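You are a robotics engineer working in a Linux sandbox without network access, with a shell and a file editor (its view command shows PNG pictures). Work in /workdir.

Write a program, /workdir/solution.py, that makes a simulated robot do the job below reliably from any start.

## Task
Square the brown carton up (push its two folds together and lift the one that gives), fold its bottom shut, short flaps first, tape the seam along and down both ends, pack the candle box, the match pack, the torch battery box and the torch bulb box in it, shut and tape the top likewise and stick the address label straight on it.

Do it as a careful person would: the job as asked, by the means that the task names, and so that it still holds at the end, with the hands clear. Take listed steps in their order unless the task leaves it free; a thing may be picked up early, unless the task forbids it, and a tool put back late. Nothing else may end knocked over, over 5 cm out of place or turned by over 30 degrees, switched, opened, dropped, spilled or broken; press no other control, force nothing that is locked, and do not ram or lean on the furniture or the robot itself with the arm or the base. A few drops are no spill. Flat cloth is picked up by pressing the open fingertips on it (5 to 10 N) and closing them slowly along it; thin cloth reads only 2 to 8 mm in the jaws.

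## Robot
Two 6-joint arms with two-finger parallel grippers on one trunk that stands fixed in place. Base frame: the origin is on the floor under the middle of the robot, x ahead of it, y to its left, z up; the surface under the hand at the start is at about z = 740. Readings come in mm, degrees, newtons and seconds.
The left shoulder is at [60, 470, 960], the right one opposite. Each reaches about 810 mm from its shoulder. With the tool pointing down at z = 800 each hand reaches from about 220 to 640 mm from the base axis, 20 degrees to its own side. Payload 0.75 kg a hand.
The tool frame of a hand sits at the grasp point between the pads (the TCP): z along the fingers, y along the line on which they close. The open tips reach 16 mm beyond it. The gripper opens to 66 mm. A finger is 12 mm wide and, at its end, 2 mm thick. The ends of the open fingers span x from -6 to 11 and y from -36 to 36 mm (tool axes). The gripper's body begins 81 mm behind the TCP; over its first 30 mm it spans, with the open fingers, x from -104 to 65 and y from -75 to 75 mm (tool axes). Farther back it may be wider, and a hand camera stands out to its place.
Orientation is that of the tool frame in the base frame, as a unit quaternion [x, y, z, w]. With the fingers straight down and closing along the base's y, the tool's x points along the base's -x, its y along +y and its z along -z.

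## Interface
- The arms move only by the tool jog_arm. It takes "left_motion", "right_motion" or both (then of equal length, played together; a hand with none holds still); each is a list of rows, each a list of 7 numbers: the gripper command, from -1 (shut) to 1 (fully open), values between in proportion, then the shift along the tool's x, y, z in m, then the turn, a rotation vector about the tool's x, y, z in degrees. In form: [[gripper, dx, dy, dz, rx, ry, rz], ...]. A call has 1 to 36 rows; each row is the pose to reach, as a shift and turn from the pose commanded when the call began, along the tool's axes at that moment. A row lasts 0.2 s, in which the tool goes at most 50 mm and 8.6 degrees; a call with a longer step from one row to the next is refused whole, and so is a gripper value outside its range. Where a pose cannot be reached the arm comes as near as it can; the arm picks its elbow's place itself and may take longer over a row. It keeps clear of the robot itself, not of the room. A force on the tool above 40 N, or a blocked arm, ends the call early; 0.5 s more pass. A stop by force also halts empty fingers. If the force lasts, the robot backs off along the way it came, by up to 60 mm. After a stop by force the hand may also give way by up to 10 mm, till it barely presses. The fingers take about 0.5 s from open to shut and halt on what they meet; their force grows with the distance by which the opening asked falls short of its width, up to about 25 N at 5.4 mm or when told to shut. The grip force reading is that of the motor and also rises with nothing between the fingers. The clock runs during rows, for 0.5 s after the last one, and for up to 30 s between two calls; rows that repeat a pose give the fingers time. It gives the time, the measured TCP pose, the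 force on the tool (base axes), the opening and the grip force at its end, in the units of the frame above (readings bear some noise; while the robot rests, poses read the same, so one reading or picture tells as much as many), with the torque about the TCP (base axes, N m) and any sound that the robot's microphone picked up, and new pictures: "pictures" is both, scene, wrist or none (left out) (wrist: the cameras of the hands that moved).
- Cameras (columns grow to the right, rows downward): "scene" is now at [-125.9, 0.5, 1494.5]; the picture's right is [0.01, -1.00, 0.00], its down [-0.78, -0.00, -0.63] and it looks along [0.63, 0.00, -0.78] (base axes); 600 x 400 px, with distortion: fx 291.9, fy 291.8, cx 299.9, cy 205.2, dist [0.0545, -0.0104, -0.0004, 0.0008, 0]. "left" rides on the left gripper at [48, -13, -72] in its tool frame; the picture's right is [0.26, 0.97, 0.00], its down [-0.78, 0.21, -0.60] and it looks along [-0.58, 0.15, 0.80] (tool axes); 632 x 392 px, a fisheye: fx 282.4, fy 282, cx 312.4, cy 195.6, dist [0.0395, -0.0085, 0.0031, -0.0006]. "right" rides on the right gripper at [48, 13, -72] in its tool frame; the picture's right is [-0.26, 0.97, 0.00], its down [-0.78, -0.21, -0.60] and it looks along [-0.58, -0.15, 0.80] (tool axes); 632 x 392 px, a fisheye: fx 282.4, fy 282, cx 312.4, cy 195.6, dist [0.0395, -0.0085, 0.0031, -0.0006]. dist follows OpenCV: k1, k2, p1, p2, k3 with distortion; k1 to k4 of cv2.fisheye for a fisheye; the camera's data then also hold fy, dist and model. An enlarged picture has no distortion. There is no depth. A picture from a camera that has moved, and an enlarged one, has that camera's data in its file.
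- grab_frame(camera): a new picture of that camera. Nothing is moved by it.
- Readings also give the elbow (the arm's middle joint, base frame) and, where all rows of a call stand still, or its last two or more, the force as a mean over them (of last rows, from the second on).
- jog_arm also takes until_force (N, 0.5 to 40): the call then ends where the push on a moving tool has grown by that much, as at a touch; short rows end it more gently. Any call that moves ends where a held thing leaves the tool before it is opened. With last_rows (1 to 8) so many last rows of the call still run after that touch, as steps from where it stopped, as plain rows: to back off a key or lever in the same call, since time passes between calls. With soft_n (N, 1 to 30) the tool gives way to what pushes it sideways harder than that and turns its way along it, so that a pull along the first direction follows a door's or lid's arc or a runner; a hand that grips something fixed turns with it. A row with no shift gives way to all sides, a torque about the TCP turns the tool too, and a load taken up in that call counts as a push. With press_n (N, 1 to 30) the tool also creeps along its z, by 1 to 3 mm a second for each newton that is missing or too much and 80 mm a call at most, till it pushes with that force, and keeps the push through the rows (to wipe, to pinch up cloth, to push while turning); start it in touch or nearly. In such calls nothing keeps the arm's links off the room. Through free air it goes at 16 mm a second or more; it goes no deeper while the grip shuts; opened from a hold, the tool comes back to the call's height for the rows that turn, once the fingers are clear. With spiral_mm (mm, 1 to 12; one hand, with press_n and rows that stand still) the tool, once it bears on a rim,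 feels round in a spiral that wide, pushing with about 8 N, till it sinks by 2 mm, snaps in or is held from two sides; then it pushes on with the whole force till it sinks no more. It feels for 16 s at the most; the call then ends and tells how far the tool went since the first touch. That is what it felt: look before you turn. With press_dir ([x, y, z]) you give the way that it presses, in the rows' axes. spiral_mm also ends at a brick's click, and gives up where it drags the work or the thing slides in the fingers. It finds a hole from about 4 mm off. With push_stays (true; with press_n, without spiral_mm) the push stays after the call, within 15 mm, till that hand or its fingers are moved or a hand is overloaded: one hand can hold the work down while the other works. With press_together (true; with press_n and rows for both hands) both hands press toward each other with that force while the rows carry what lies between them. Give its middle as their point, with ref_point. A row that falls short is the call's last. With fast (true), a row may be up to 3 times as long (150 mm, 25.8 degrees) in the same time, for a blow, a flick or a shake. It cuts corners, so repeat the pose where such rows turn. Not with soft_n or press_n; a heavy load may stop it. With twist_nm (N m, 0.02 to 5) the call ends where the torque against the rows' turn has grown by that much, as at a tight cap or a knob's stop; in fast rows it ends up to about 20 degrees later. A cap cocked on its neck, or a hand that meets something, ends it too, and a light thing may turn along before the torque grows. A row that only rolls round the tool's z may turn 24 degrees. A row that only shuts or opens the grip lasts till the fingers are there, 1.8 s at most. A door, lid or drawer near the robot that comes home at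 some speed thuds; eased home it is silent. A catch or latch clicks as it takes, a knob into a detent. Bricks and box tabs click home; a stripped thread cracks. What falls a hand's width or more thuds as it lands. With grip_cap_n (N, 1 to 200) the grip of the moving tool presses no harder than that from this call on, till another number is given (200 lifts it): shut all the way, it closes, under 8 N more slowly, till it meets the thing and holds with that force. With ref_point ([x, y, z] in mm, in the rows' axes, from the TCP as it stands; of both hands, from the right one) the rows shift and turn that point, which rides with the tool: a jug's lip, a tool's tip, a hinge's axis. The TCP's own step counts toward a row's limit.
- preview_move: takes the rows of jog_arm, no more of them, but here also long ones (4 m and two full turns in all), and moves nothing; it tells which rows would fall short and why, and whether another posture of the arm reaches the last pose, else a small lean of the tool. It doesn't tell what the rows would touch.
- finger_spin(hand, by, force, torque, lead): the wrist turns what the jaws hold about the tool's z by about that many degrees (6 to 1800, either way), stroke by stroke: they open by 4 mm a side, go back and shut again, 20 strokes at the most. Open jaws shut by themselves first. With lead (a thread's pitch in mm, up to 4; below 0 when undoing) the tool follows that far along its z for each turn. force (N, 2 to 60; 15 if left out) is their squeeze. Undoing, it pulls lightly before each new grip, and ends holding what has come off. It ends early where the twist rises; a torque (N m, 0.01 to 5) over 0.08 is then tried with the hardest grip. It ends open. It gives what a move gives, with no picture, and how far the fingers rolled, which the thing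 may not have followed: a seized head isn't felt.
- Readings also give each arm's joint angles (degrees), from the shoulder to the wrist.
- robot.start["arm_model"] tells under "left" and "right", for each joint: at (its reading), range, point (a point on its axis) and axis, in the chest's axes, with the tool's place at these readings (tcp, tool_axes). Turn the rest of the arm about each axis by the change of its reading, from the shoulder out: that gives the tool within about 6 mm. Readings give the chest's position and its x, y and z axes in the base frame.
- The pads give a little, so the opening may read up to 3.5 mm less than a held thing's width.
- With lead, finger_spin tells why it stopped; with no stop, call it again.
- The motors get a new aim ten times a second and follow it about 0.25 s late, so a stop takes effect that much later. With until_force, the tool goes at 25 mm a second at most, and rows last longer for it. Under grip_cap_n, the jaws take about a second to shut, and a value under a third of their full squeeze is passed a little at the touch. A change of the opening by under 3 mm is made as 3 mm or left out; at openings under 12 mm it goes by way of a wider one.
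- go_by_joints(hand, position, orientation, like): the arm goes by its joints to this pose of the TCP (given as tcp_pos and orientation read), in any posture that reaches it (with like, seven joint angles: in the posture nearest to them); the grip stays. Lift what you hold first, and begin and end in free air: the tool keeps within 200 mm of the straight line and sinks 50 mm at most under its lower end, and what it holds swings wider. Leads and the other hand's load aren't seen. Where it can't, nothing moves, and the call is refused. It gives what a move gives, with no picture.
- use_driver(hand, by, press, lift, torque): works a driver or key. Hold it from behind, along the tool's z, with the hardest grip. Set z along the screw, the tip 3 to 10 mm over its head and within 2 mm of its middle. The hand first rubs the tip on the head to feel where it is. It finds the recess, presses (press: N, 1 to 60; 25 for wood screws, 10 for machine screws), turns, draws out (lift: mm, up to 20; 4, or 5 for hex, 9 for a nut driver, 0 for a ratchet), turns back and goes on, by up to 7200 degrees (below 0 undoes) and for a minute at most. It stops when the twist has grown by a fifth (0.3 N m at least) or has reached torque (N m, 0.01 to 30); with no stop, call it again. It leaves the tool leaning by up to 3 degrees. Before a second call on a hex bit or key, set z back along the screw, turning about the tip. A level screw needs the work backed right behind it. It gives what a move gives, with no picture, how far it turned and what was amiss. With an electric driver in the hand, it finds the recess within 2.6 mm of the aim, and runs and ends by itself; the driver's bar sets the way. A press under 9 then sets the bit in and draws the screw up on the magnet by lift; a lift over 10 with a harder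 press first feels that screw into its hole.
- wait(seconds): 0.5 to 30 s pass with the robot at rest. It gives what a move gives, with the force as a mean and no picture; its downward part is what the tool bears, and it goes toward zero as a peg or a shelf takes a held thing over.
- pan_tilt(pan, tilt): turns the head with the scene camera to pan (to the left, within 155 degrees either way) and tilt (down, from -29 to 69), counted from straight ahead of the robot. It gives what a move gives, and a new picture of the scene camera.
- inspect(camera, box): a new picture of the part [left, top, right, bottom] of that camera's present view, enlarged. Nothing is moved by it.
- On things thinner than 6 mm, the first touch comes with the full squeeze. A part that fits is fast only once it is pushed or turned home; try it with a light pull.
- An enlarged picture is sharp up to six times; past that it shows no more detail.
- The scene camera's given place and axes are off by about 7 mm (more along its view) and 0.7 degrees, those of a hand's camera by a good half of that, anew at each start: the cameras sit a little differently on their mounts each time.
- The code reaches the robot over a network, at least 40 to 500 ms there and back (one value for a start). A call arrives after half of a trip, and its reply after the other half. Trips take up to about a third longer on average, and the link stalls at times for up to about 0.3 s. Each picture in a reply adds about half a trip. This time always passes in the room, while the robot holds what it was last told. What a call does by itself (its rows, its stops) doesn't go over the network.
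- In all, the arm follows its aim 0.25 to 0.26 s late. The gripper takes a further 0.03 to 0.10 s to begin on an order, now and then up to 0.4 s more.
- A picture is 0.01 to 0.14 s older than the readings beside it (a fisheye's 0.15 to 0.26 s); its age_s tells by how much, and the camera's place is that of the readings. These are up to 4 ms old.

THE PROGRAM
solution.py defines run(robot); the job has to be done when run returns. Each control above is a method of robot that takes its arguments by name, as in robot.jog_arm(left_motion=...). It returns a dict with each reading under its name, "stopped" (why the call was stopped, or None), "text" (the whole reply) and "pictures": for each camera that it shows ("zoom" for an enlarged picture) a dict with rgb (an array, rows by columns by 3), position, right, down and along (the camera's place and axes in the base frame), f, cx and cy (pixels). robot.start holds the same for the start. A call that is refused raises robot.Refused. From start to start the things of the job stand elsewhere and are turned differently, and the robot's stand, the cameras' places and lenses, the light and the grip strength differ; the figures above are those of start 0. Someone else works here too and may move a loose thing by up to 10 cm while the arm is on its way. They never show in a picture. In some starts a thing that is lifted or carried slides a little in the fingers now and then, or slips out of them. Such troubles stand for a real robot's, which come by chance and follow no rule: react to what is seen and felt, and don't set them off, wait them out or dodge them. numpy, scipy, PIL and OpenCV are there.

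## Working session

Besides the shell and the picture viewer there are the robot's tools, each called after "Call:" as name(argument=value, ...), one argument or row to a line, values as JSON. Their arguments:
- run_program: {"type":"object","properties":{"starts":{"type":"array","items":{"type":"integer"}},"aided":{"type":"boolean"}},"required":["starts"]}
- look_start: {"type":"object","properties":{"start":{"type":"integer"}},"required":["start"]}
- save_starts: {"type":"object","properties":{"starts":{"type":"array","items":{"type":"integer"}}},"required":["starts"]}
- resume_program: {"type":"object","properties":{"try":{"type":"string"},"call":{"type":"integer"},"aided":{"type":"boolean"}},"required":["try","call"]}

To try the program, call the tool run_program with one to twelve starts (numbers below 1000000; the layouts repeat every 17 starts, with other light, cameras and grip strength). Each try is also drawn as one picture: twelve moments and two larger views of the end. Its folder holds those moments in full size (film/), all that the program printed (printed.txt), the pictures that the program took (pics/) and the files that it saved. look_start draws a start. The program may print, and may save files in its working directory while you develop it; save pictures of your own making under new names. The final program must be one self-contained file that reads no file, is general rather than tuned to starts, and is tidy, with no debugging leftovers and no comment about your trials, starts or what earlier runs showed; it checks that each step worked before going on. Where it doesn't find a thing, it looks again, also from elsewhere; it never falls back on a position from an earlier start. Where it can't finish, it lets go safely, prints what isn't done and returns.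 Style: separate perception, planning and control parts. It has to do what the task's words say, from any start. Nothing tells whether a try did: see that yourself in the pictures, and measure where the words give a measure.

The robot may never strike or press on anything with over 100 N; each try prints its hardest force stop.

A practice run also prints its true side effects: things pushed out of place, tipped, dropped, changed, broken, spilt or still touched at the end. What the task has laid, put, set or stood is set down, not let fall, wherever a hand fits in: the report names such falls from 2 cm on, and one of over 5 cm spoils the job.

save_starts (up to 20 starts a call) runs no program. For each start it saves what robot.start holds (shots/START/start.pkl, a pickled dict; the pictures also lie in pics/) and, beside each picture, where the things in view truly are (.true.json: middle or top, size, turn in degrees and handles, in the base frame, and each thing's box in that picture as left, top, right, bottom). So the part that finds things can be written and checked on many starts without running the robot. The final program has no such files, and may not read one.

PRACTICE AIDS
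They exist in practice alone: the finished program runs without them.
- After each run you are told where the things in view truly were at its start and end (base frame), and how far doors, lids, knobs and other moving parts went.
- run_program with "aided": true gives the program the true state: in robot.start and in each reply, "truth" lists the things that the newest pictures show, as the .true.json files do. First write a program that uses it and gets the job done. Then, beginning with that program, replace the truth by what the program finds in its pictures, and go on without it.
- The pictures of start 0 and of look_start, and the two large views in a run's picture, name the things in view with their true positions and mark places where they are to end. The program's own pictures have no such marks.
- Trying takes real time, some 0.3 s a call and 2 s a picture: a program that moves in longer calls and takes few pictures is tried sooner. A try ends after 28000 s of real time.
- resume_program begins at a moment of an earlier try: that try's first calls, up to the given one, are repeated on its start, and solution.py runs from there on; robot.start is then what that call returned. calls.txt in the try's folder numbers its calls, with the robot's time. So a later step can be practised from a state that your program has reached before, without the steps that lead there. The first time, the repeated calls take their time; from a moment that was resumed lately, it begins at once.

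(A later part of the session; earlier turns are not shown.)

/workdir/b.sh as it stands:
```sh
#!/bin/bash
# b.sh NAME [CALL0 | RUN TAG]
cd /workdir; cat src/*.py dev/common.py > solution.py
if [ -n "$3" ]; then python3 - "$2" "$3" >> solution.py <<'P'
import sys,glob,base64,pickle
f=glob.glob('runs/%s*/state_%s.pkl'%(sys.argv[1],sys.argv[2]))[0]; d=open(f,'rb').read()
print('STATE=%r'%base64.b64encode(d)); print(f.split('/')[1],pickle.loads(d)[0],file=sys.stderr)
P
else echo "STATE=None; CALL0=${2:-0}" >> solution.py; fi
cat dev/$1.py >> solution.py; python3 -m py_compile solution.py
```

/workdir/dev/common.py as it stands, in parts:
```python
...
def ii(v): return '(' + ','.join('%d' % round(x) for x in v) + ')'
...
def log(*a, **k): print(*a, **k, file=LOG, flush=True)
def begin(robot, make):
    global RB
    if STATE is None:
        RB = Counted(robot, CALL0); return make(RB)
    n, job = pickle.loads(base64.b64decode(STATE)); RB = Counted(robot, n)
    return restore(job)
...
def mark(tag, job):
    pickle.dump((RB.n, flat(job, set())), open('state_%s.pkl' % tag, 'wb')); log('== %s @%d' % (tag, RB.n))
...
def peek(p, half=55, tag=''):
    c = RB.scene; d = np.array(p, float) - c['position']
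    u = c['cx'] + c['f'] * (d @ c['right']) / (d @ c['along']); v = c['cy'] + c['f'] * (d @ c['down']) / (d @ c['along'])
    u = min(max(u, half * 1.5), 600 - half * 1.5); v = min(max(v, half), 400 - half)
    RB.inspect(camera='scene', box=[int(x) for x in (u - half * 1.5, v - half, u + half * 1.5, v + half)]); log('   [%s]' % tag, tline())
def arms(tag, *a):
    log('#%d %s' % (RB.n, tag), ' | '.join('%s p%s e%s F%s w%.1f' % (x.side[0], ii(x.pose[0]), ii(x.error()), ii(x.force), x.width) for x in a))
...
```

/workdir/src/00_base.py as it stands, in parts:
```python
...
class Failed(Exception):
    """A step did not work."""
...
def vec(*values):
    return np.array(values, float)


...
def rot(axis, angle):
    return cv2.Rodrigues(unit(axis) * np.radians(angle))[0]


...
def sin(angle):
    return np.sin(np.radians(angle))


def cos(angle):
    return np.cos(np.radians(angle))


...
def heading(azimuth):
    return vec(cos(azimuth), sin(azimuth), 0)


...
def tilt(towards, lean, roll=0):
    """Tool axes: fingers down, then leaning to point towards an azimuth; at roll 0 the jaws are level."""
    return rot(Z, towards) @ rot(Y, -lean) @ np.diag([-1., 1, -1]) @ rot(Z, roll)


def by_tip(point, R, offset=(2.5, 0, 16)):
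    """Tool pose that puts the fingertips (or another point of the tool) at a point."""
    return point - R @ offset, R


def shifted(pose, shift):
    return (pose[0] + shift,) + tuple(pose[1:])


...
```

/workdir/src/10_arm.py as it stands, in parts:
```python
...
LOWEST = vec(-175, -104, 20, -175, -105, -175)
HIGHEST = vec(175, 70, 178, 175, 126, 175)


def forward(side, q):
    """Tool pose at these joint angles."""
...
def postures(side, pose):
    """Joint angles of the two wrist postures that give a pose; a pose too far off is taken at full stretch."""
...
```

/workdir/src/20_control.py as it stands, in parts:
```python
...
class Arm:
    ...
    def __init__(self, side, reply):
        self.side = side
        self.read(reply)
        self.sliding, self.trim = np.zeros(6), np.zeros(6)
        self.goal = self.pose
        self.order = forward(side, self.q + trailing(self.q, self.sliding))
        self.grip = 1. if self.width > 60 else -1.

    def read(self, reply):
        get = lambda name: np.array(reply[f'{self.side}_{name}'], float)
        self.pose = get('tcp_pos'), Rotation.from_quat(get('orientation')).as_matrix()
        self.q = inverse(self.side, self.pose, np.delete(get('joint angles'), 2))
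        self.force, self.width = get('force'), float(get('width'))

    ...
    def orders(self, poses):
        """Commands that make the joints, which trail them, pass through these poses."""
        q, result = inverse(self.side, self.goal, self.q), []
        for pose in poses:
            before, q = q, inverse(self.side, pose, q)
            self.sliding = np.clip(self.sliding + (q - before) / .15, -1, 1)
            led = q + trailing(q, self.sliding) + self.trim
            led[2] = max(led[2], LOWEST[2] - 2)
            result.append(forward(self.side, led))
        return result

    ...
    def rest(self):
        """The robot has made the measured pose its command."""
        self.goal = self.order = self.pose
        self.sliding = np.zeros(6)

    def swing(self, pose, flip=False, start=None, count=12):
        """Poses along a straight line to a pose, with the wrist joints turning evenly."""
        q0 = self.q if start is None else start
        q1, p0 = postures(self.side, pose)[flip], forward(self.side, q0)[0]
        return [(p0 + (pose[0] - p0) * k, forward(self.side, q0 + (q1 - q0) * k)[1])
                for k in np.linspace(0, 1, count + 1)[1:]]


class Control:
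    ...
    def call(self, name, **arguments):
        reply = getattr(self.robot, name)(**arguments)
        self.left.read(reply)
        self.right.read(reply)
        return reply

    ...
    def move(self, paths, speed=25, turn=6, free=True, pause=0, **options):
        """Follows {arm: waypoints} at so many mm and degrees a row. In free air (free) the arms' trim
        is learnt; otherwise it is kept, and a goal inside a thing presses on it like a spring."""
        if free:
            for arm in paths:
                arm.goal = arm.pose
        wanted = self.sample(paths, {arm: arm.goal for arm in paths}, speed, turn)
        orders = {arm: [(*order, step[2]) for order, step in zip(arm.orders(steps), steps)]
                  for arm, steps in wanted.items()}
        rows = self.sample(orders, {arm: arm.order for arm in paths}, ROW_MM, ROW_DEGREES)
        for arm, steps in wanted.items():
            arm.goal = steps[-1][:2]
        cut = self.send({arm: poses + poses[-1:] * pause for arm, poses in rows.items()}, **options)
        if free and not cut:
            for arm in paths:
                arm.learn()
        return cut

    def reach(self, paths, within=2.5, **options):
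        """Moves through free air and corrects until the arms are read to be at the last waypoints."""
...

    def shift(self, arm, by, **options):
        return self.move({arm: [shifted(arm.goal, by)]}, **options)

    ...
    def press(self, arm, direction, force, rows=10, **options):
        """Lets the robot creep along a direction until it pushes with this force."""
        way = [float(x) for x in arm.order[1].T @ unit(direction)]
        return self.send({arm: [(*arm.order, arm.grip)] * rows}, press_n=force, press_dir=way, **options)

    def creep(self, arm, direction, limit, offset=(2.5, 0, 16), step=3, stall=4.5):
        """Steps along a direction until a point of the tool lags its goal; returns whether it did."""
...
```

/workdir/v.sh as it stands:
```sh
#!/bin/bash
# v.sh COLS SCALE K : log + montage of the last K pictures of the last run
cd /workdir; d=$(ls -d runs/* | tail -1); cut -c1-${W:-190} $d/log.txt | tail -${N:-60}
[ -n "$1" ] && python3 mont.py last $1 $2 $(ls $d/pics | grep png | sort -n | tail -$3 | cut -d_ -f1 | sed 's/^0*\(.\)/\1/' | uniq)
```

View /workdir/m.png

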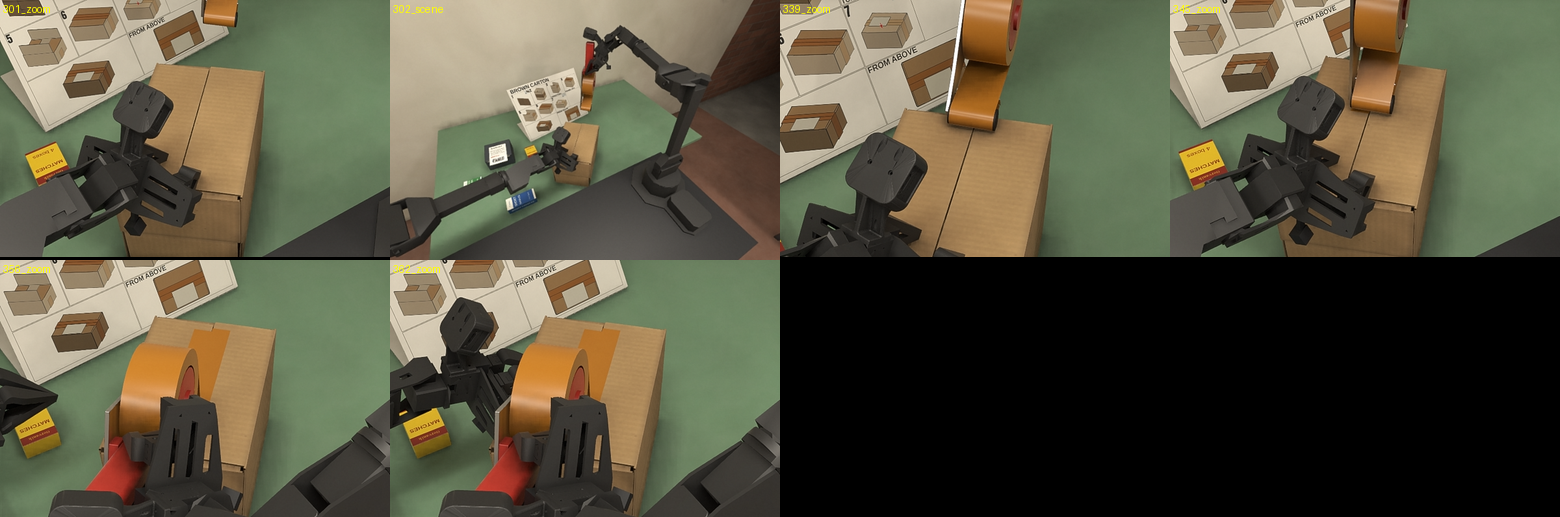

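```bash
cd /workdir
python3 - <<'E'
import re
p='src/10_arm.py'; s=open(p).read()
s=s.replace('''HIGHEST = vec(175, 70, 178, 175, 126, 175)
''','''HIGHEST = vec(175, 70, 178, 175, 126, 175)
STIFFNESS = vec(65, 400, 340, 16, 56, 16)      # N m for a radian between command and joint
''')
s+='''
def giving(side, q, force, offset):
    """How far the command must lead the joints for a point of the tool to push with a force."""
    def point(angles):
        p, R = forward(side, angles)
        return p + R @ offset
    levers = np.array([point(q + nudge) - point(q) for nudge in np.eye(6) * .01]) / np.radians(.01)
    return np.degrees(levers @ force / 1000 / STIFFNESS)

'''
open(p,'w').write(s)
p='src/20_control.py'; s=open(p).read()
s=s.replace('''        self.grip = 1. if self.width > 60 else -1.
''','''        self.grip = 1. if self.width > 60 else -1.
        self.push = None        # (force, point of the tool) to keep up while moving in contact
''')
s=s.replace('''            led[2] = max''','''            if self.push:
                led += giving(self.side, q, *self.push)
            led[2] = max''')
s=s.replace('''                arm.goal = arm.pose
        wanted''','''                arm.goal, arm.push = arm.pose, None
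        wanted''')
s=s.replace('''    def shift(self''','''    def jump(self, arm, pose, flip=False):
        """Goes to a pose by the joints, which may change the wrist's posture. Only for wide free air."""
        like = np.insert(postures(arm.side, pose)[flip], 2, 0)
        reply = self.call('go_by_joints', hand=arm.side, position=pose[0].tolist(), like=like.tolist(),
                          orientation=Rotation.from_matrix(pose[1]).as_quat().tolist())
        arm.goal = arm.order = pose
        if reply['stopped']:
            arm.rest()
            raise Failed(f'an arm was stopped: {reply["stopped"]}')

    def shift(self''')
open(p,'w').write(s)
E
cat > src/45_tape.py <<'E'

ROLLER = 12.        # radius of the tape gun's roller
HALF_SEAM = 118.    # from the middle of the closed carton to the outside of an end wall
TAPE_FORCE = 5.5    # N on the roller


class Taping:
    """Runs the gun in the right hand up the far end wall, along the seam and down the near end wall.

    The roller's place is (s, z): along the seam and above the top. The gun's slope is how far it
    leans, with its handle behind the roller (positive) or ahead of it."""

    def __init__(self, control, top, way, grasp):
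        self.control, self.arm = control, control.right
        self.top, self.way, self.grasp = top, way, grasp
        self.offset = -grasp[1].T @ grasp[0]

    def pose(self, s, z, slope):
        nose = sin(slope) * self.way - cos(slope) * Z
        blade = -sin(slope) * Z - cos(slope) * self.way
        G = np.column_stack([nose, blade, np.cross(nose, blade)])
        return self.top + s * self.way + z * Z + G @ self.grasp[0], G @ self.grasp[1]

    def place(self):
        d = self.arm.point(self.offset) - self.top
        return d @ self.way, d[2]

    def roll(self, s, z, slope, towards, force=TAPE_FORCE):
        """Moves the roller to a place while it pushes; returns where it got to."""
        self.arm.push = force * towards, self.offset
        cut = self.control.move({self.arm: [self.pose(s, z, slope)]}, speed=4, turn=2.5, free=False)
        log('   roll %.0f %.0f %.0f' % (s, z, slope), '-> %.1f %.1f y %.1f' % (*self.place(), (self.arm.point(self.offset) - self.top) @ np.cross(self.way, Z)), ii(self.arm.force))
        if cut:
            raise Failed(f'the tape gun was stopped: {cut}')
        return self.place()

    def up_far_wall(self, slope=40):
        wall = -HALF_SEAM - ROLLER
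        self.control.reach({self.arm: [self.pose(wall - 45, 0, slope), self.pose(wall - 30, -62, slope)]}, speed=12, turn=4)
        self.control.reach({self.arm: [self.pose(wall - 20, -62, slope)]}, speed=5)
        if not self.control.creep(self.arm, self.way, 40, self.offset):
            raise Failed('the roller did not meet the far wall')
        s = first = self.place()[0]
        for height in (-62, -58, -44, -30, -16):
            s, z = self.roll(s, height, slope, self.way)
            if s > first + 14:
                raise Failed('the carton gave way to the roller')
        self.wall, height = s, -10
        while s < self.wall + 10:
            height += 3
            s, z = self.roll(self.wall, height, slope, self.way)
            if height > 30:
                raise Failed('the roller did not get over the top edge')
        self.level = z

    def along_top(self, end, start_slope, end_slope):
        start = self.place()[0]
        count = int((end - start) / 20) + 1
        for k in np.arange(1, count + 1) / count:
            slope = start_slope + (end_slope - start_slope) * k
            _, z = self.roll(start + (end - start) * k, self.level, slope, -Z)
            if abs(z - self.level) > 7:
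                raise Failed('the roller left the top')
            self.level = z

    def down_near_wall(self):
        edge = self.wall + ROLLER + 2 * HALF_SEAM
        s, z = self.place()
        ahead = s
        while z > self.level - 3.5:
            ahead += 3
            s, z = self.roll(ahead, self.level, -10, -Z)
            if ahead > edge + 30:
                raise Failed('the roller did not find the near edge')
        s, z = self.roll(s + 2, self.level - 13, -20, -self.way, 3.5)
        first = s
        for depth, slope in ((16, -30), (22, -40), (30, -48), (44, -50), (58, -50), (72, -50)):
            s, z = self.roll(s, self.level - depth, slope, -self.way)
            if s < first - 25:
                raise Failed('the carton gave way to the roller')
        return s, z

E
cat > dev/a1.py <<'E'
@guarded
def run(robot):
    c=begin(robot,Control); L,R=c.left,c.right; R.grip=-1; L.grip=.5
    m=vec(357,-247,924); t=heading(141); e2=heading(51)
    c.call('pan_tilt',pan=-27,tilt=45)
    T=Taping(c,m,t,(vec(-180,32,-3),rot(X,0)@tilt(0,48,180)))
    c.jump(R,T.pose(-190,50,10))
    L.rest(); c.press(L,-Z,16,push_stays=True); log([l[:200] for l in RB.reply['text'].split('\n') if not l.startswith(('left_','right_','chest','head','time'))])
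    for i in range(2): c.reach({R:[T.pose(-190,40-i*5,20)]}); arms('trim '+str(R.trim),R)
    T.up_far_wall(); peek(m-t*100,45); mark('over',[c,T])
    T.along_top(-25,40,5); peek(m)
    L.rest(); c.move({L:[shifted(L.pose,Z*50+t*20)]}); RL=tilt(-88,70); pl=by_tip(m+e2*52-t*5,RL)
    c.move({L:[p+(-1,) for p in L.swing(shifted(pl,vec(-5,130,50)))]})
    T.along_top(95,5,-10); peek(m)
    c.reach({L:[shifted(pl,Z*45),shifted(pl,Z*20)]}); c.press(L,-Z,16,12,push_stays=True); arms('hold',L); peek(m); mark('held',[c,T])
    s,z=T.down_near_wall(); peek(m+t*100,45); mark('down',[c,T])
    for al in (-42,-35,-28): s,_=T.roll(s,z,al,-t,3); peek(m+t*100,45)
    T.roll(s+45,z,-35,t,0); peek(m+t*100,45)
    L.rest(); c.move({L:[shifted(L.pose,Z*50),shifted(L.pose,vec(0,200,90))]})
    c.move({R:[T.pose(s+55,80,-30),T.pose(100,90,-10),T.pose(-120,90,0)]},speed=15,turn=4); peek(m+t*60,50); mark('end',[c,T])
E
./b.sh a1 250
```

```text
(no output)
```

Call:
resume_program(
  try="041_start7",
  call=250,
  aided=true,
)

```text
start 7: the program ran to its end; ended at 510 s after 20 calls; force stops 0; side effects: gp carton back bottom is still touched; gp carton front bottom is still touched; gp gun is still touched; picture: runs/054_start7/film.png
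truly, at the start (base frame, mm): brown carton middle [330.0, -265.0, 742.0], turned -90.0 degrees; candle box middle [289.0, 45.0, 758.0], turned -2.0 degrees; brown carton inside top [285.0, -265.0, 823.0], turned -90.0 degrees; match pack middle [525.0, -58.0, 755.0], turned 92.0 degrees; torch battery box middle [397.0, 58.0, 755.0], turned -83.0 degrees; torch bulb box middle [463.0, 220.0, 757.0], turned -5.0 degrees; address label middle [541.0, 89.0, 815.0], turned -95.0 degrees; brown carton left wall middle [330.0, -230.0, 748.0], turned to 2.0 degrees (shut 90.0, open 0.0); brown carton left top flap middle [417.0, -231.0, 748.0], turned to 0.0 degrees (shut 90.0, open 0.0); brown carton left bottom flap middle [243.0, -230.0, 748.0], turned to 0.0 degrees (shut 90.0, open 0.0); brown carton front top flap middle [421.0, -266.0, 742.0], turned to 0.0 degrees (shut 90.0, open 0.0); brown carton front bottom flap middle [238.0, -265.0, 742.0], turned to 0.0 degrees (shut 90.0, open 0.0); label feeder middle [566.0, 87.0, 777.0], turned -95.0 degrees; brown carton back wall middle [328.0, -425.0, 751.0], turned to 178.0 degrees (shut 90.0, open 0.0); brown carton back top flap middle [420.0, -426.0, 751.0], turned to 0.0 degrees (shut 90.0, open 0.0); brown carton back bottom flap middle [237.0, -425.0, 751.0], turned to 0.0 degrees (shut 90.0, open 0.0)
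truly, at the end (base frame, mm): brown carton middle [303.0, -310.0, 873.0], turned -39.0 degrees; candle box middle [287.0, 50.0, 758.0], turned -1.0 degrees; brown carton inside top [354.0, -247.0, 918.0], turned -39.0 degrees; match pack middle [525.0, -58.0, 755.0], turned 92.0 degrees; torch bulb box middle [463.0, 220.0, 757.0], turned -5.0 degrees; address label middle [541.0, 89.0, 815.0], turned -95.0 degrees; brown carton left bottom flap middle [294.0, -195.0, 919.0], turned to 90.0 degrees (shut 90.0, open 0.0); red tape gun middle [547.0, -402.0, 958.0], turned 138.0 degrees; brown carton left wall middle [262.0, -171.0, 871.0], turned to 92.2 degrees (shut 90.0, open 0.0); brown carton back bottom flap middle [375.0, -210.0, 924.0], turned to 90.3 degrees (shut 90.0, open 0.0); brown carton front bottom flap middle [328.0, -278.0, 924.0], turned to 90.3 degrees (shut 90.0, open 0.0); brown carton back wall middle [401.0, -179.0, 873.0], turned to 87.8 degrees (shut 90.0, open 0.0); brown carton left top flap middle [263.0, -172.0, 784.0], turned to 0.7 degrees (shut 90.0, open 0.0); brown carton right bottom flap middle [410.0, -294.0, 921.0], turned to 90.0 degrees (shut 90.0, open 0.0); brown carton right wall middle [443.0, -318.0, 875.0], turned to 92.2 degrees (shut 90.0, open 0.0); brown carton back top flap middle [403.0, -180.0, 782.0], turned to -1.2 degrees (shut 90.0, open 0.0)
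truly, parts that move: brown carton left wall turns from 90 (shut) to 0 (open) degrees: 2 at the start, 2 to 92.3 on the way, 92.2 at the end; brown carton left top flap turns from 90 (shut) to 0 (open) degrees: 0 at the start, 0 to 0.7 on the way, 0.7 at the end; brown carton left bottom flap turns from 90 (shut) to 0 (open) degrees: 0 at the start, 0 to 90 on the way, 90 at the end; brown carton front top flap turns from 90 (shut) to 0 (open) degrees: 0 at the start, 0 to 0 on the way, 0 at the end; brown carton front bottom flap turns from 90 (shut) to 0 (open) degrees: 0 at the start, 0 to 90.3 on the way, 90.3 at the end; brown carton back wall turns from 90 (shut) to 0 (open) degrees: 178 at the start, 87.7 to 178 on the way, 87.8 at the end; brown carton back top flap turns from 90 (shut) to 0 (open) degrees: 0 at the start, -1.4 to 0 on the way, -1.2 at the end; brown carton back bottom flap turns from 90 (shut) to 0 (open) degrees: 0 at the start, 0 to 90.3 on the way, 90.3 at the end
```

```bash
cd /workdir; W=260 N=90 ./v.sh 4 0.65 8
```

```text
["left joints allow a turn about the tool's z of: [200.0, -140.0]", 'stops so far: 2, the hardest at 42 N']
#255 trim [ 0.2 -0.6  0.1  0.6 -0.3  0. ] r p(579,-423,1121) e(1,-1,-2) F(0,0,-8) w21.8
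#257 trim [ 0.2 -1.2  0.3  0.5 -0.3 -0. ] r p(579,-422,1115) e(1,0,-2) F(17,-4,0) w21.8
   roll -131 -62 40 -> -125.6 -54.6 y -0.9 (-10,1,-6)
   roll -126 -58 40 -> -119.4 -51.8 y 0.4 (20,-8,-5)
   roll -119 -44 40 -> -115.5 -41.3 y -0.5 (18,-7,-7)
Traceback (most recent call last):
  File "solution.py", line 464, in run
    try: f(robot)
         ~^^^^^^^
  File "solution.py", line 478, in run
    T.up_far_wall(); peek(m-t*100,45); mark('over',[c,T])
    ~~~~~~~~~~~~~^^
  File "solution.py", line 365, in up_far_wall
    raise Failed('the carton gave way to the roller')
<run_path>.Failed: the carton gave way to the roller

runs/054_start7 (780, 260) 2
```

View /workdir/m.png

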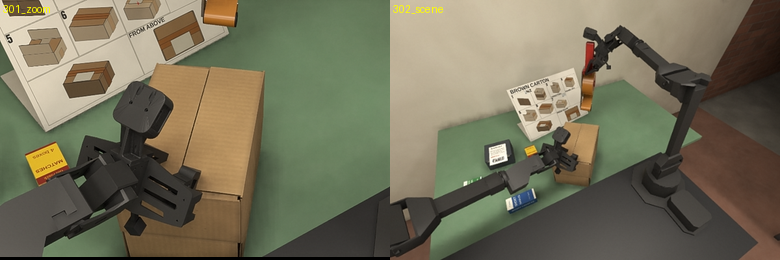

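```bash
cd /workdir; ls; ls runs | tail -5; wc -l src/*.py dev/*.py ex/*.py; cat b.sh v.sh; cat src/00_base.py src/10_arm.py
```

```text
__pycache__
b.sh
dev
ex
kin.py
lay.py
m.png
m0.png
m1.png
mk.sh
mont.py
pics
plot.py
runs
shots
solution.py
src
start0
t1.py
t2.py
t3.py
t4.py
t5.py
t6.py
v.sh
051_start7
052_start3
052_start7
053_start7
054_start7
   73 src/00_base.py
   62 src/10_arm.py
  183 src/20_control.py
   82 src/45_tape.py
   20 dev/a1.py
   67 dev/common.py
   16 ex/e1.py
   20 ex/e10.py
   12 ex/e11.py
   11 ex/e12.py
   17 ex/e13.py
   13 ex/e14.py
   19 ex/e15.py
   15 ex/e16.py
   30 ex/e17.py
   22 ex/e18.py
   20 ex/e19.py
   17 ex/e2.py
   25 ex/e20.py
   20 ex/e21.py
   24 ex/e22.py
   20 ex/e23.py
   30 ex/e24.py
   42 ex/e25.py
   16 ex/e26.py
   15 ex/e3.py
   23 ex/e4.py
   33 ex/e5.py
   28 ex/e6.py
   23 ex/e7.py
   18 ex/e8.py
   12 ex/e9.py
  203 ex/lib.py
   33 ex/overbend.py
 1264 total
#!/bin/bash
# b.sh NAME [CALL0 | RUN TAG]
cd /workdir; cat src/*.py dev/common.py > solution.py
if [ -n "$3" ]; then python3 - "$2" "$3" >> solution.py <<'P'
import sys,glob,base64,pickle
f=glob.glob('runs/%s*/state_%s.pkl'%(sys.argv[1],sys.argv[2]))[0]; d=open(f,'rb').read()
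print('STATE=%r'%base64.b64encode(d)); print(f.split('/')[1],pickle.loads(d)[0],file=sys.stderr)
P
else echo "STATE=None; CALL0=${2:-0}" >> solution.py; fi
cat dev/$1.py >> solution.py; python3 -m py_compile solution.py
#!/bin/bash
# v.sh COLS SCALE K : log + montage of the last K pictures of the last run
cd /workdir; d=$(ls -d runs/* | tail -1); cut -c1-${W:-190} $d/log.txt | tail -${N:-60}
[ -n "$1" ] && python3 mont.py last $1 $2 $(ls $d/pics | grep png | sort -n | tail -$3 | cut -d_ -f1 | sed 's/^0*\(.\)/\1/' | uniq)
"""Squares a flat carton up, tapes its bottom, packs four boxes, tapes its top and labels it.

Lengths are in mm and angles in degrees, in the robot's base frame.
Parts: geometry, arm model, control, perception, planning, the steps of the job.
"""
import cv2
import numpy as np
from scipy.optimize import least_squares
from scipy.spatial.transform import Rotation


class Failed(Exception):
    """A step did not work."""


# ------------------------------------------------------------------ geometry

def vec(*values):
    return np.array(values, float)


X, Y, Z = np.eye(3)


def unit(v):
    return np.asarray(v, float) / np.linalg.norm(v)


def rot(axis, angle):
    return cv2.Rodrigues(unit(axis) * np.radians(angle))[0]


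def rotvec(R):
    return Rotation.from_matrix(R).as_rotvec(degrees=True)


def sin(angle):
    return np.sin(np.radians(angle))


def cos(angle):
    return np.cos(np.radians(angle))


def wrap(angle, period=360):
    return (angle + period / 2) % period - period / 2


def heading(azimuth):
    return vec(cos(azimuth), sin(azimuth), 0)


def azimuth(v):
    return np.degrees(np.arctan2(v[1], v[0]))


def tilt(towards, lean, roll=0):
    """Tool axes: fingers down, then leaning to point towards an azimuth; at roll 0 the jaws are level."""
    return rot(Z, towards) @ rot(Y, -lean) @ np.diag([-1., 1, -1]) @ rot(Z, roll)


def by_tip(point, R, offset=(2.5, 0, 16)):
    """Tool pose that puts the fingertips (or another point of the tool) at a point."""
    return point - R @ offset, R


def shifted(pose, shift):
    return (pose[0] + shift,) + tuple(pose[1:])


def turned(pose, pivot, R):
    return pivot + R @ (pose[0] - pivot), R @ pose[1]


# ----------------------------------------------------------------- arm model

SHOULDER = {'left': vec(60, 470, 960), 'right': vec(60, -470, 960)}
MIRROR = {'left': vec(-1, 1, 1, -1, 1, -1), 'right': np.ones(6)}
UPPER_ARM, FOREARM, HAND, CRANK = 305.85, 300., 199.7, 11.22
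LOWEST = vec(-175, -104, 20, -175, -105, -175)
HIGHEST = vec(175, 70, 178, 175, 126, 175)
STIFFNESS = vec(65, 400, 340, 16, 56, 16)      # N m for a radian between command and joint


def forward(side, q):
    """Tool pose at these joint angles."""
    q = q * MIRROR[side]
    waist = rot(Z, q[0])
    forearm = waist @ rot(Y, q[1] + q[2])
    R = forearm @ rot(Z, q[3]) @ rot(Y, q[4]) @ rot(Z, q[5])
    elbow = SHOULDER[side] + waist @ rot(Y, q[1] + CRANK) @ Z * UPPER_ARM
    return elbow + forearm[:, 2] * FOREARM + R[:, 2] * HAND, R


def postures(side, pose):
    """Joint angles of the two wrist postures that give a pose; a pose too far off is taken at full stretch."""
    d = pose[0] - HAND * pose[1][:, 2] - SHOULDER[side]
    c = (d @ d - UPPER_ARM ** 2 - FOREARM ** 2) / (2 * UPPER_ARM * FOREARM)
    bend = np.degrees(np.arccos(np.clip(c, -1, 1)))
    lift = np.degrees(np.arctan2(np.hypot(d[0], d[1]), d[2])
                      - np.arctan2(FOREARM * sin(bend), UPPER_ARM + FOREARM * cos(bend)))
    W = (rot(Z, azimuth(d)) @ rot(Y, lift + bend)).T @ pose[1]
    q = vec(azimuth(d), lift - CRANK, bend + CRANK, azimuth(W[:, 2]),
            np.degrees(np.arccos(np.clip(W[2, 2], -1, 1))), azimuth([-W[2, 0], W[2, 1]]))
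    flipped = q * (1, 1, 1, 1, -1, 1) + (0, 0, 0, 180, 0, 180)
    return [wrap(x) * MIRROR[side] for x in (q, flipped)]


def inverse(side, pose, near):
    """Joint angles for a pose that follow on from the given ones."""
    return min((near + wrap(q - near) for q in postures(side, pose)), key=lambda q: abs(q - near).sum())


def margin(q):
    """How far the joints are from their ends."""
    return min((q - LOWEST).min(), (HIGHEST - q).min())


def trailing(q, sliding):
    """How far the joints trail their command, from friction (sliding: -1 to 1 a joint) and gravity."""
    elbow = UPPER_ARM * sin(q[1] + CRANK)
    load = (2.26 * elbow + 1.35 * FOREARM * sin(q[1] + q[2])
            + 90 * (sin(q[1] + q[2]) * cos(q[4]) + cos(q[1] + q[2]) * sin(q[4]) * cos(q[3]))) / 1000
    friction = vec(.17, .25 + .7 * abs(load), .45, .18, .2, .17)
    return sliding * friction + vec(0, -1.23 * load, -.5, 0, 0, 0)


def giving(side, q, force, offset):
    """How far the command must lead the joints for a point of the tool to push with a force."""
    def point(angles):
        p, R = forward(side, angles)
        return p + R @ offset
    levers = np.array([point(q + nudge) - point(q) for nudge in np.eye(6) * .01]) / np.radians(.01)
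    return np.degrees(levers @ force / 1000 / STIFFNESS)
```

```bash
cd /workdir; cat src/20_control.py src/45_tape.py dev/common.py dev/a1.py
```

```text
# ------------------------------------------------------------------- control

ROWS_PER_CALL, ROW_MM, ROW_DEGREES = 36, 48, 8.3


def blend(a, b, share):
    """The pose a share of the way from a to b."""
    turn = Rotation.from_rotvec(rotvec(a[1].T @ b[1]) * share, degrees=True).as_matrix()
    return a[0] + (b[0] - a[0]) * share, a[1] @ turn


def steps_between(a, b, mm, degrees):
    return max(1, int(np.ceil(max(np.linalg.norm(b[0] - a[0]) / mm,
                                  np.linalg.norm(rotvec(a[1].T @ b[1])) / degrees) - 1e-6)))


class Arm:
    """One arm: where it is (pose), where it is meant to be (goal) and what it was last told (order)."""

    def __init__(self, side, reply):
        self.side = side
        self.read(reply)
        self.sliding, self.trim = np.zeros(6), np.zeros(6)
        self.goal = self.pose
        self.order = forward(side, self.q + trailing(self.q, self.sliding))
        self.grip = 1. if self.width > 60 else -1.
        self.push = None        # (force, point of the tool) to keep up while moving in contact

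    def read(self, reply):
        get = lambda name: np.array(reply[f'{self.side}_{name}'], float)
        self.pose = get('tcp_pos'), Rotation.from_quat(get('orientation')).as_matrix()
        self.q = inverse(self.side, self.pose, np.delete(get('joint angles'), 2))
        self.force, self.width = get('force'), float(get('width'))

    def point(self, offset=(2.5, 0, 16)):
        """Where the fingertips, or another point of the tool, are read to be."""
        return self.pose[0] + self.pose[1] @ offset

    def error(self):
        return self.pose[0] - self.goal[0]

    def orders(self, poses):
        """Commands that make the joints, which trail them, pass through these poses."""
        q, result = inverse(self.side, self.goal, self.q), []
        for pose in poses:
            before, q = q, inverse(self.side, pose, q)
            self.sliding = np.clip(self.sliding + (q - before) / .15, -1, 1)
            led = q + trailing(q, self.sliding) + self.trim
            if self.push:
                led += giving(self.side, q, *self.push)
            led[2] = max(led[2], LOWEST[2] - 2)
            result.append(forward(self.side, led))
        return result

    def learn(self):
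        """After a move through free air: takes what is left of the error into the trim."""
        miss = inverse(self.side, self.goal, self.q) - self.q
        if abs(self.q[4]) < 15:
            miss[[3, 5]] = 0
        self.trim = np.clip(self.trim + .6 * miss, -1.5, 1.5)

    def rest(self):
        """The robot has made the measured pose its command."""
        self.goal = self.order = self.pose
        self.sliding = np.zeros(6)

    def swing(self, pose, flip=False, start=None, count=12):
        """Poses along a straight line to a pose, with the wrist joints turning evenly."""
        q0 = self.q if start is None else start
        q1, p0 = postures(self.side, pose)[flip], forward(self.side, q0)[0]
        return [(p0 + (pose[0] - p0) * k, forward(self.side, q0 + (q1 - q0) * k)[1])
                for k in np.linspace(0, 1, count + 1)[1:]]


class Control:
    """Moves both arms along paths. A waypoint is (position, axes) or (position, axes, grip)."""

    def __init__(self, robot):
        self.robot = robot
        self.left, self.right = Arm('left', robot.start), Arm('right', robot.start)

    def call(self, name, **arguments):
        reply = getattr(self.robot, name)(**arguments)
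        self.left.read(reply)
        self.right.read(reply)
        return reply

    def send(self, rows, **options):
        """Sends commanded poses, {arm: [(position, axes, grip)]}; returns why they were cut short, or None."""
        count = len(next(iter(rows.values())))
        for first in range(0, count, ROWS_PER_CALL):
            motions = {}
            for arm, poses in rows.items():
                p0, R0 = arm.order
                motions[arm.side + '_motion'] = [
                    [float(x) for x in (grip, *(R0.T @ (p - p0) / 1000), *rotvec(R0.T @ R))]
                    for p, R, grip in poses[first:first + ROWS_PER_CALL]]
            reply = self.call('jog_arm', **motions, pictures='none', **options)
            for arm, poses in rows.items():
                *arm.order, arm.grip = poses[first:first + ROWS_PER_CALL][-1]
            cut = reply['stopped'] or ('out of reach' if 'short by' in reply['text'] else None)
            if cut or 'press_n' in options:
                for arm in rows:
                    arm.rest()
            if cut:
                return cut
        return None

    @staticmethod
    def sample(paths, starts, mm, degrees):
        """Divides paths of equally many waypoints into steps that the arms take together."""
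        result, now = {arm: [] for arm in paths}, {arm: (*starts[arm], arm.grip) for arm in paths}
        for waypoints in zip(*paths.values()):
            count = max(steps_between(now[arm], to, mm, degrees) for arm, to in zip(paths, waypoints))
            for arm, to in zip(paths, waypoints):
                grip = to[2] if len(to) > 2 else now[arm][2]
                result[arm] += [(*blend(now[arm], to, (k + 1) / count), grip) for k in range(count)]
                now[arm] = (to[0], to[1], grip)
        return result

    def move(self, paths, speed=25, turn=6, free=True, pause=0, **options):
        """Follows {arm: waypoints} at so many mm and degrees a row. In free air (free) the arms' trim
        is learnt; otherwise it is kept, and a goal inside a thing presses on it like a spring."""
        if free:
            for arm in paths:
                arm.goal, arm.push = arm.pose, None
        wanted = self.sample(paths, {arm: arm.goal for arm in paths}, speed, turn)
        orders = {arm: [(*order, step[2]) for order, step in zip(arm.orders(steps), steps)]
                  for arm, steps in wanted.items()}
        rows = self.sample(orders, {arm: arm.order for arm in paths}, ROW_MM, ROW_DEGREES)
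        for arm, steps in wanted.items():
            arm.goal = steps[-1][:2]
        cut = self.send({arm: poses + poses[-1:] * pause for arm, poses in rows.items()}, **options)
        if free and not cut:
            for arm in paths:
                arm.learn()
        return cut

    def reach(self, paths, within=2.5, **options):
        """Moves through free air and corrects until the arms are read to be at the last waypoints."""
        for attempt in range(4):
            cut = self.move(paths, **options)
            paths = {arm: path[-1:] for arm, path in paths.items()}
            miss = max(np.linalg.norm(arm.pose[0] - path[0][0]) for arm, path in paths.items())
            if cut or miss < within or (attempt == 0 and miss > 35):
                break
        if miss > within + 12:
            raise Failed(f'an arm stayed {miss:.0f} mm off its place ({cut})')

    def jump(self, arm, pose, flip=False):
        """Goes to a pose by the joints, which may change the wrist's posture. Only for wide free air."""
        like = np.insert(postures(arm.side, pose)[flip], 2, 0)
        reply = self.call('go_by_joints', hand=arm.side, position=pose[0].tolist(), like=like.tolist(),
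                          orientation=Rotation.from_matrix(pose[1]).as_quat().tolist())
        arm.goal = arm.order = pose
        if reply['stopped']:
            arm.rest()
            raise Failed(f'an arm was stopped: {reply["stopped"]}')

    def shift(self, arm, by, **options):
        return self.move({arm: [shifted(arm.goal, by)]}, **options)

    def grip(self, arm, value, rows=3, **options):
        return self.send({arm: [(*arm.order, value)] * rows}, **options)

    def press(self, arm, direction, force, rows=10, **options):
        """Lets the robot creep along a direction until it pushes with this force."""
        way = [float(x) for x in arm.order[1].T @ unit(direction)]
        return self.send({arm: [(*arm.order, arm.grip)] * rows}, press_n=force, press_dir=way, **options)

    def creep(self, arm, direction, limit, offset=(2.5, 0, 16), step=3, stall=4.5):
        """Steps along a direction until a point of the tool lags its goal; returns whether it did."""
        lag, before = 0, arm.point(offset) @ direction
        for _ in range(int((limit + stall) / step) + 1):
            if self.shift(arm, direction * step, free=False):
                return True
            now = arm.point(offset) @ direction
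            lag, before = max(0, lag + .87 * step - (now - before)), now
            if lag > stall:
                return True
        return False


ROLLER = 12.        # radius of the tape gun's roller
HALF_SEAM = 118.    # from the middle of the closed carton to the outside of an end wall
TAPE_FORCE = 5.5    # N on the roller


class Taping:
    """Runs the gun in the right hand up the far end wall, along the seam and down the near end wall.

    The roller's place is (s, z): along the seam and above the top. The gun's slope is how far it
    leans, with its handle behind the roller (positive) or ahead of it."""

    def __init__(self, control, top, way, grasp):
        self.control, self.arm = control, control.right
        self.top, self.way, self.grasp = top, way, grasp
        self.offset = -grasp[1].T @ grasp[0]

    def pose(self, s, z, slope):
        nose = sin(slope) * self.way - cos(slope) * Z
        blade = -sin(slope) * Z - cos(slope) * self.way
        G = np.column_stack([nose, blade, np.cross(nose, blade)])
        return self.top + s * self.way + z * Z + G @ self.grasp[0], G @ self.grasp[1]

    def place(self):
        d = self.arm.point(self.offset) - self.top
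        return d @ self.way, d[2]

    def roll(self, s, z, slope, towards, force=TAPE_FORCE):
        """Moves the roller to a place while it pushes; returns where it got to."""
        self.arm.push = force * towards, self.offset
        cut = self.control.move({self.arm: [self.pose(s, z, slope)]}, speed=4, turn=2.5, free=False)
        log('   roll %.0f %.0f %.0f' % (s, z, slope), '-> %.1f %.1f y %.1f' % (*self.place(), (self.arm.point(self.offset) - self.top) @ np.cross(self.way, Z)), ii(self.arm.force))
        if cut:
            raise Failed(f'the tape gun was stopped: {cut}')
        return self.place()

    def up_far_wall(self, slope=40):
        wall = -HALF_SEAM - ROLLER
        self.control.reach({self.arm: [self.pose(wall - 45, 0, slope), self.pose(wall - 30, -62, slope)]}, speed=12, turn=4)
        self.control.reach({self.arm: [self.pose(wall - 20, -62, slope)]}, speed=5)
        if not self.control.creep(self.arm, self.way, 40, self.offset):
            raise Failed('the roller did not meet the far wall')
        s = first = self.place()[0]
        for height in (-62, -58, -44, -30, -16):
            s, z = self.roll(s, height, slope, self.way)
            if s > first + 14:
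                raise Failed('the carton gave way to the roller')
        self.wall, height = s, -10
        while s < self.wall + 10:
            height += 3
            s, z = self.roll(self.wall, height, slope, self.way)
            if height > 30:
                raise Failed('the roller did not get over the top edge')
        self.level = z

    def along_top(self, end, start_slope, end_slope):
        start = self.place()[0]
        count = int((end - start) / 20) + 1
        for k in np.arange(1, count + 1) / count:
            slope = start_slope + (end_slope - start_slope) * k
            _, z = self.roll(start + (end - start) * k, self.level, slope, -Z)
            if abs(z - self.level) > 7:
                raise Failed('the roller left the top')
            self.level = z

    def down_near_wall(self):
        edge = self.wall + ROLLER + 2 * HALF_SEAM
        s, z = self.place()
        ahead = s
        while z > self.level - 3.5:
            ahead += 3
            s, z = self.roll(ahead, self.level, -10, -Z)
            if ahead > edge + 30:
                raise Failed('the roller did not find the near edge')
        s, z = self.roll(s + 2, self.level - 13, -20, -self.way, 3.5)
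        first = s
        for depth, slope in ((16, -30), (22, -40), (30, -48), (44, -50), (58, -50), (72, -50)):
            s, z = self.roll(s, self.level - depth, slope, -self.way)
            if s < first - 25:
                raise Failed('the carton gave way to the roller')
        return s, z


# ---- development aids
import pickle, base64
np.set_printoptions(precision=1, suppress=True, linewidth=200)
def ii(v): return '(' + ','.join('%d' % round(x) for x in v) + ')'
class Counted:
    def __init__(s, robot, n): s.r = robot; s.n = n; s.start = robot.start; s.Refused = robot.Refused; s.truth = {}; s.note(robot.start)
    def note(s, r):
        s.reply = r
        if r.get('truth'): s.truth = {t['name'].replace('brown carton ', ''): t for t in r['truth']}
    def __getattr__(s, name):
        def f(**k):
            r = getattr(s.r, name)(**k); s.note(r)
            s.n += 1
            if r.get('stopped') or 'short by' in r['text']: log('  !#%d' % s.n, str(r.get('stopped'))[:110], [l[:140] for l in r['text'].split('\n') if 'short by' in l])
            if r.get('sound'): log('  SOUND #%d' % s.n, r['sound'])
            if 'pan_tilt' == name: s.scene = r['pictures']['scene']
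            return r
        return f
LOG = open('log.txt', 'w')
def log(*a, **k): print(*a, **k, file=LOG, flush=True)
def begin(robot, make):
    global RB
    if STATE is None:
        RB = Counted(robot, CALL0); return make(RB)
    n, job = pickle.loads(base64.b64decode(STATE)); RB = Counted(robot, n)
    return restore(job)
def restore(d):
    if isinstance(d, tuple) and len(d) == 3 and d[0] == 'OBJ':
        if d[2] is None: return MADE[d[1][1]]
        o = object.__new__(globals()[d[1][0]]); MADE[d[1][1]] = o; o.__dict__.update({k: restore(v) for k, v in d[2].items()}); return o
    if isinstance(d, str) and d == 'ROBOT': return RB
    if isinstance(d, dict): return {k: restore(v) for k, v in d.items()}
    if isinstance(d, list): return [restore(v) for v in d]
    return d
MADE = {}
def flat(o, seen):
    if isinstance(o, Counted): return 'ROBOT'
    if type(o).__name__ in globals() and hasattr(o, '__dict__') and not callable(o):
        key = (type(o).__name__, id(o))
        if key in seen: return ('OBJ', key, None)
        seen.add(key); return ('OBJ', key, {k: flat(v, seen) for k, v in o.__dict__.items()})
    if isinstance(o, dict): return {k: flat(v, seen) for k, v in o.items()}
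    if isinstance(o, list): return [flat(v, seen) for v in o]
    return o
def mark(tag, job):
    pickle.dump((RB.n, flat(job, set())), open('state_%s.pkl' % tag, 'wb')); log('== %s @%d' % (tag, RB.n))
def tline():
    o = []
    for n, t in sorted(RB.truth.items()):
        if 'moves' in t:
            if t['now'] != 0: o.append('%s=%d' % (''.join(x[0] for x in n.split()), t['now']))
        elif n == 'brown carton' or 'gun' in n: o.append('%s %s y%d t%s' % (n.split()[-1], ii(t['centre']), t.get('yaw'), t.get('tilt')))
    return '; '.join(o)
def peek(p, half=55, tag=''):
    c = RB.scene; d = np.array(p, float) - c['position']
    u = c['cx'] + c['f'] * (d @ c['right']) / (d @ c['along']); v = c['cy'] + c['f'] * (d @ c['down']) / (d @ c['along'])
    u = min(max(u, half * 1.5), 600 - half * 1.5); v = min(max(v, half), 400 - half)
    RB.inspect(camera='scene', box=[int(x) for x in (u - half * 1.5, v - half, u + half * 1.5, v + half)]); log('   [%s]' % tag, tline())
def arms(tag, *a):
    log('#%d %s' % (RB.n, tag), ' | '.join('%s p%s e%s F%s w%.1f' % (x.side[0], ii(x.pose[0]), ii(x.error()), ii(x.force), x.width) for x in a))
def guarded(f):
    def run(robot):
        try: f(robot)
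        except Exception:
            import traceback; log(traceback.format_exc()[-700:])
    return run
@guarded
def run(robot):
    c=begin(robot,Control); L,R=c.left,c.right; R.grip=-1; L.grip=.5
    m=vec(357,-247,924); t=heading(141); e2=heading(51)
    c.call('pan_tilt',pan=-27,tilt=45)
    T=Taping(c,m,t,(vec(-180,32,-3),rot(X,0)@tilt(0,48,180)))
    c.jump(R,T.pose(-190,50,10))
    L.rest(); c.press(L,-Z,16,push_stays=True); log([l[:200] for l in RB.reply['text'].split('\n') if not l.startswith(('left_','right_','chest','head','time'))])
    for i in range(2): c.reach({R:[T.pose(-190,40-i*5,20)]}); arms('trim '+str(R.trim),R)
    T.up_far_wall(); peek(m-t*100,45); mark('over',[c,T])
    T.along_top(-25,40,5); peek(m)
    L.rest(); c.move({L:[shifted(L.pose,Z*50+t*20)]}); RL=tilt(-88,70); pl=by_tip(m+e2*52-t*5,RL)
    c.move({L:[p+(-1,) for p in L.swing(shifted(pl,vec(-5,130,50)))]})
    T.along_top(95,5,-10); peek(m)
    c.reach({L:[shifted(pl,Z*45),shifted(pl,Z*20)]}); c.press(L,-Z,16,12,push_stays=True); arms('hold',L); peek(m); mark('held',[c,T])
    s,z=T.down_near_wall(); peek(m+t*100,45); mark('down',[c,T])
    for al in (-42,-35,-28): s,_=T.roll(s,z,al,-t,3); peek(m+t*100,45)
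    T.roll(s+45,z,-35,t,0); peek(m+t*100,45)
    L.rest(); c.move({L:[shifted(L.pose,Z*50),shifted(L.pose,vec(0,200,90))]})
    c.move({R:[T.pose(s+55,80,-30),T.pose(100,90,-10),T.pose(-120,90,0)]},speed=15,turn=4); peek(m+t*60,50); mark('end',[c,T])
```

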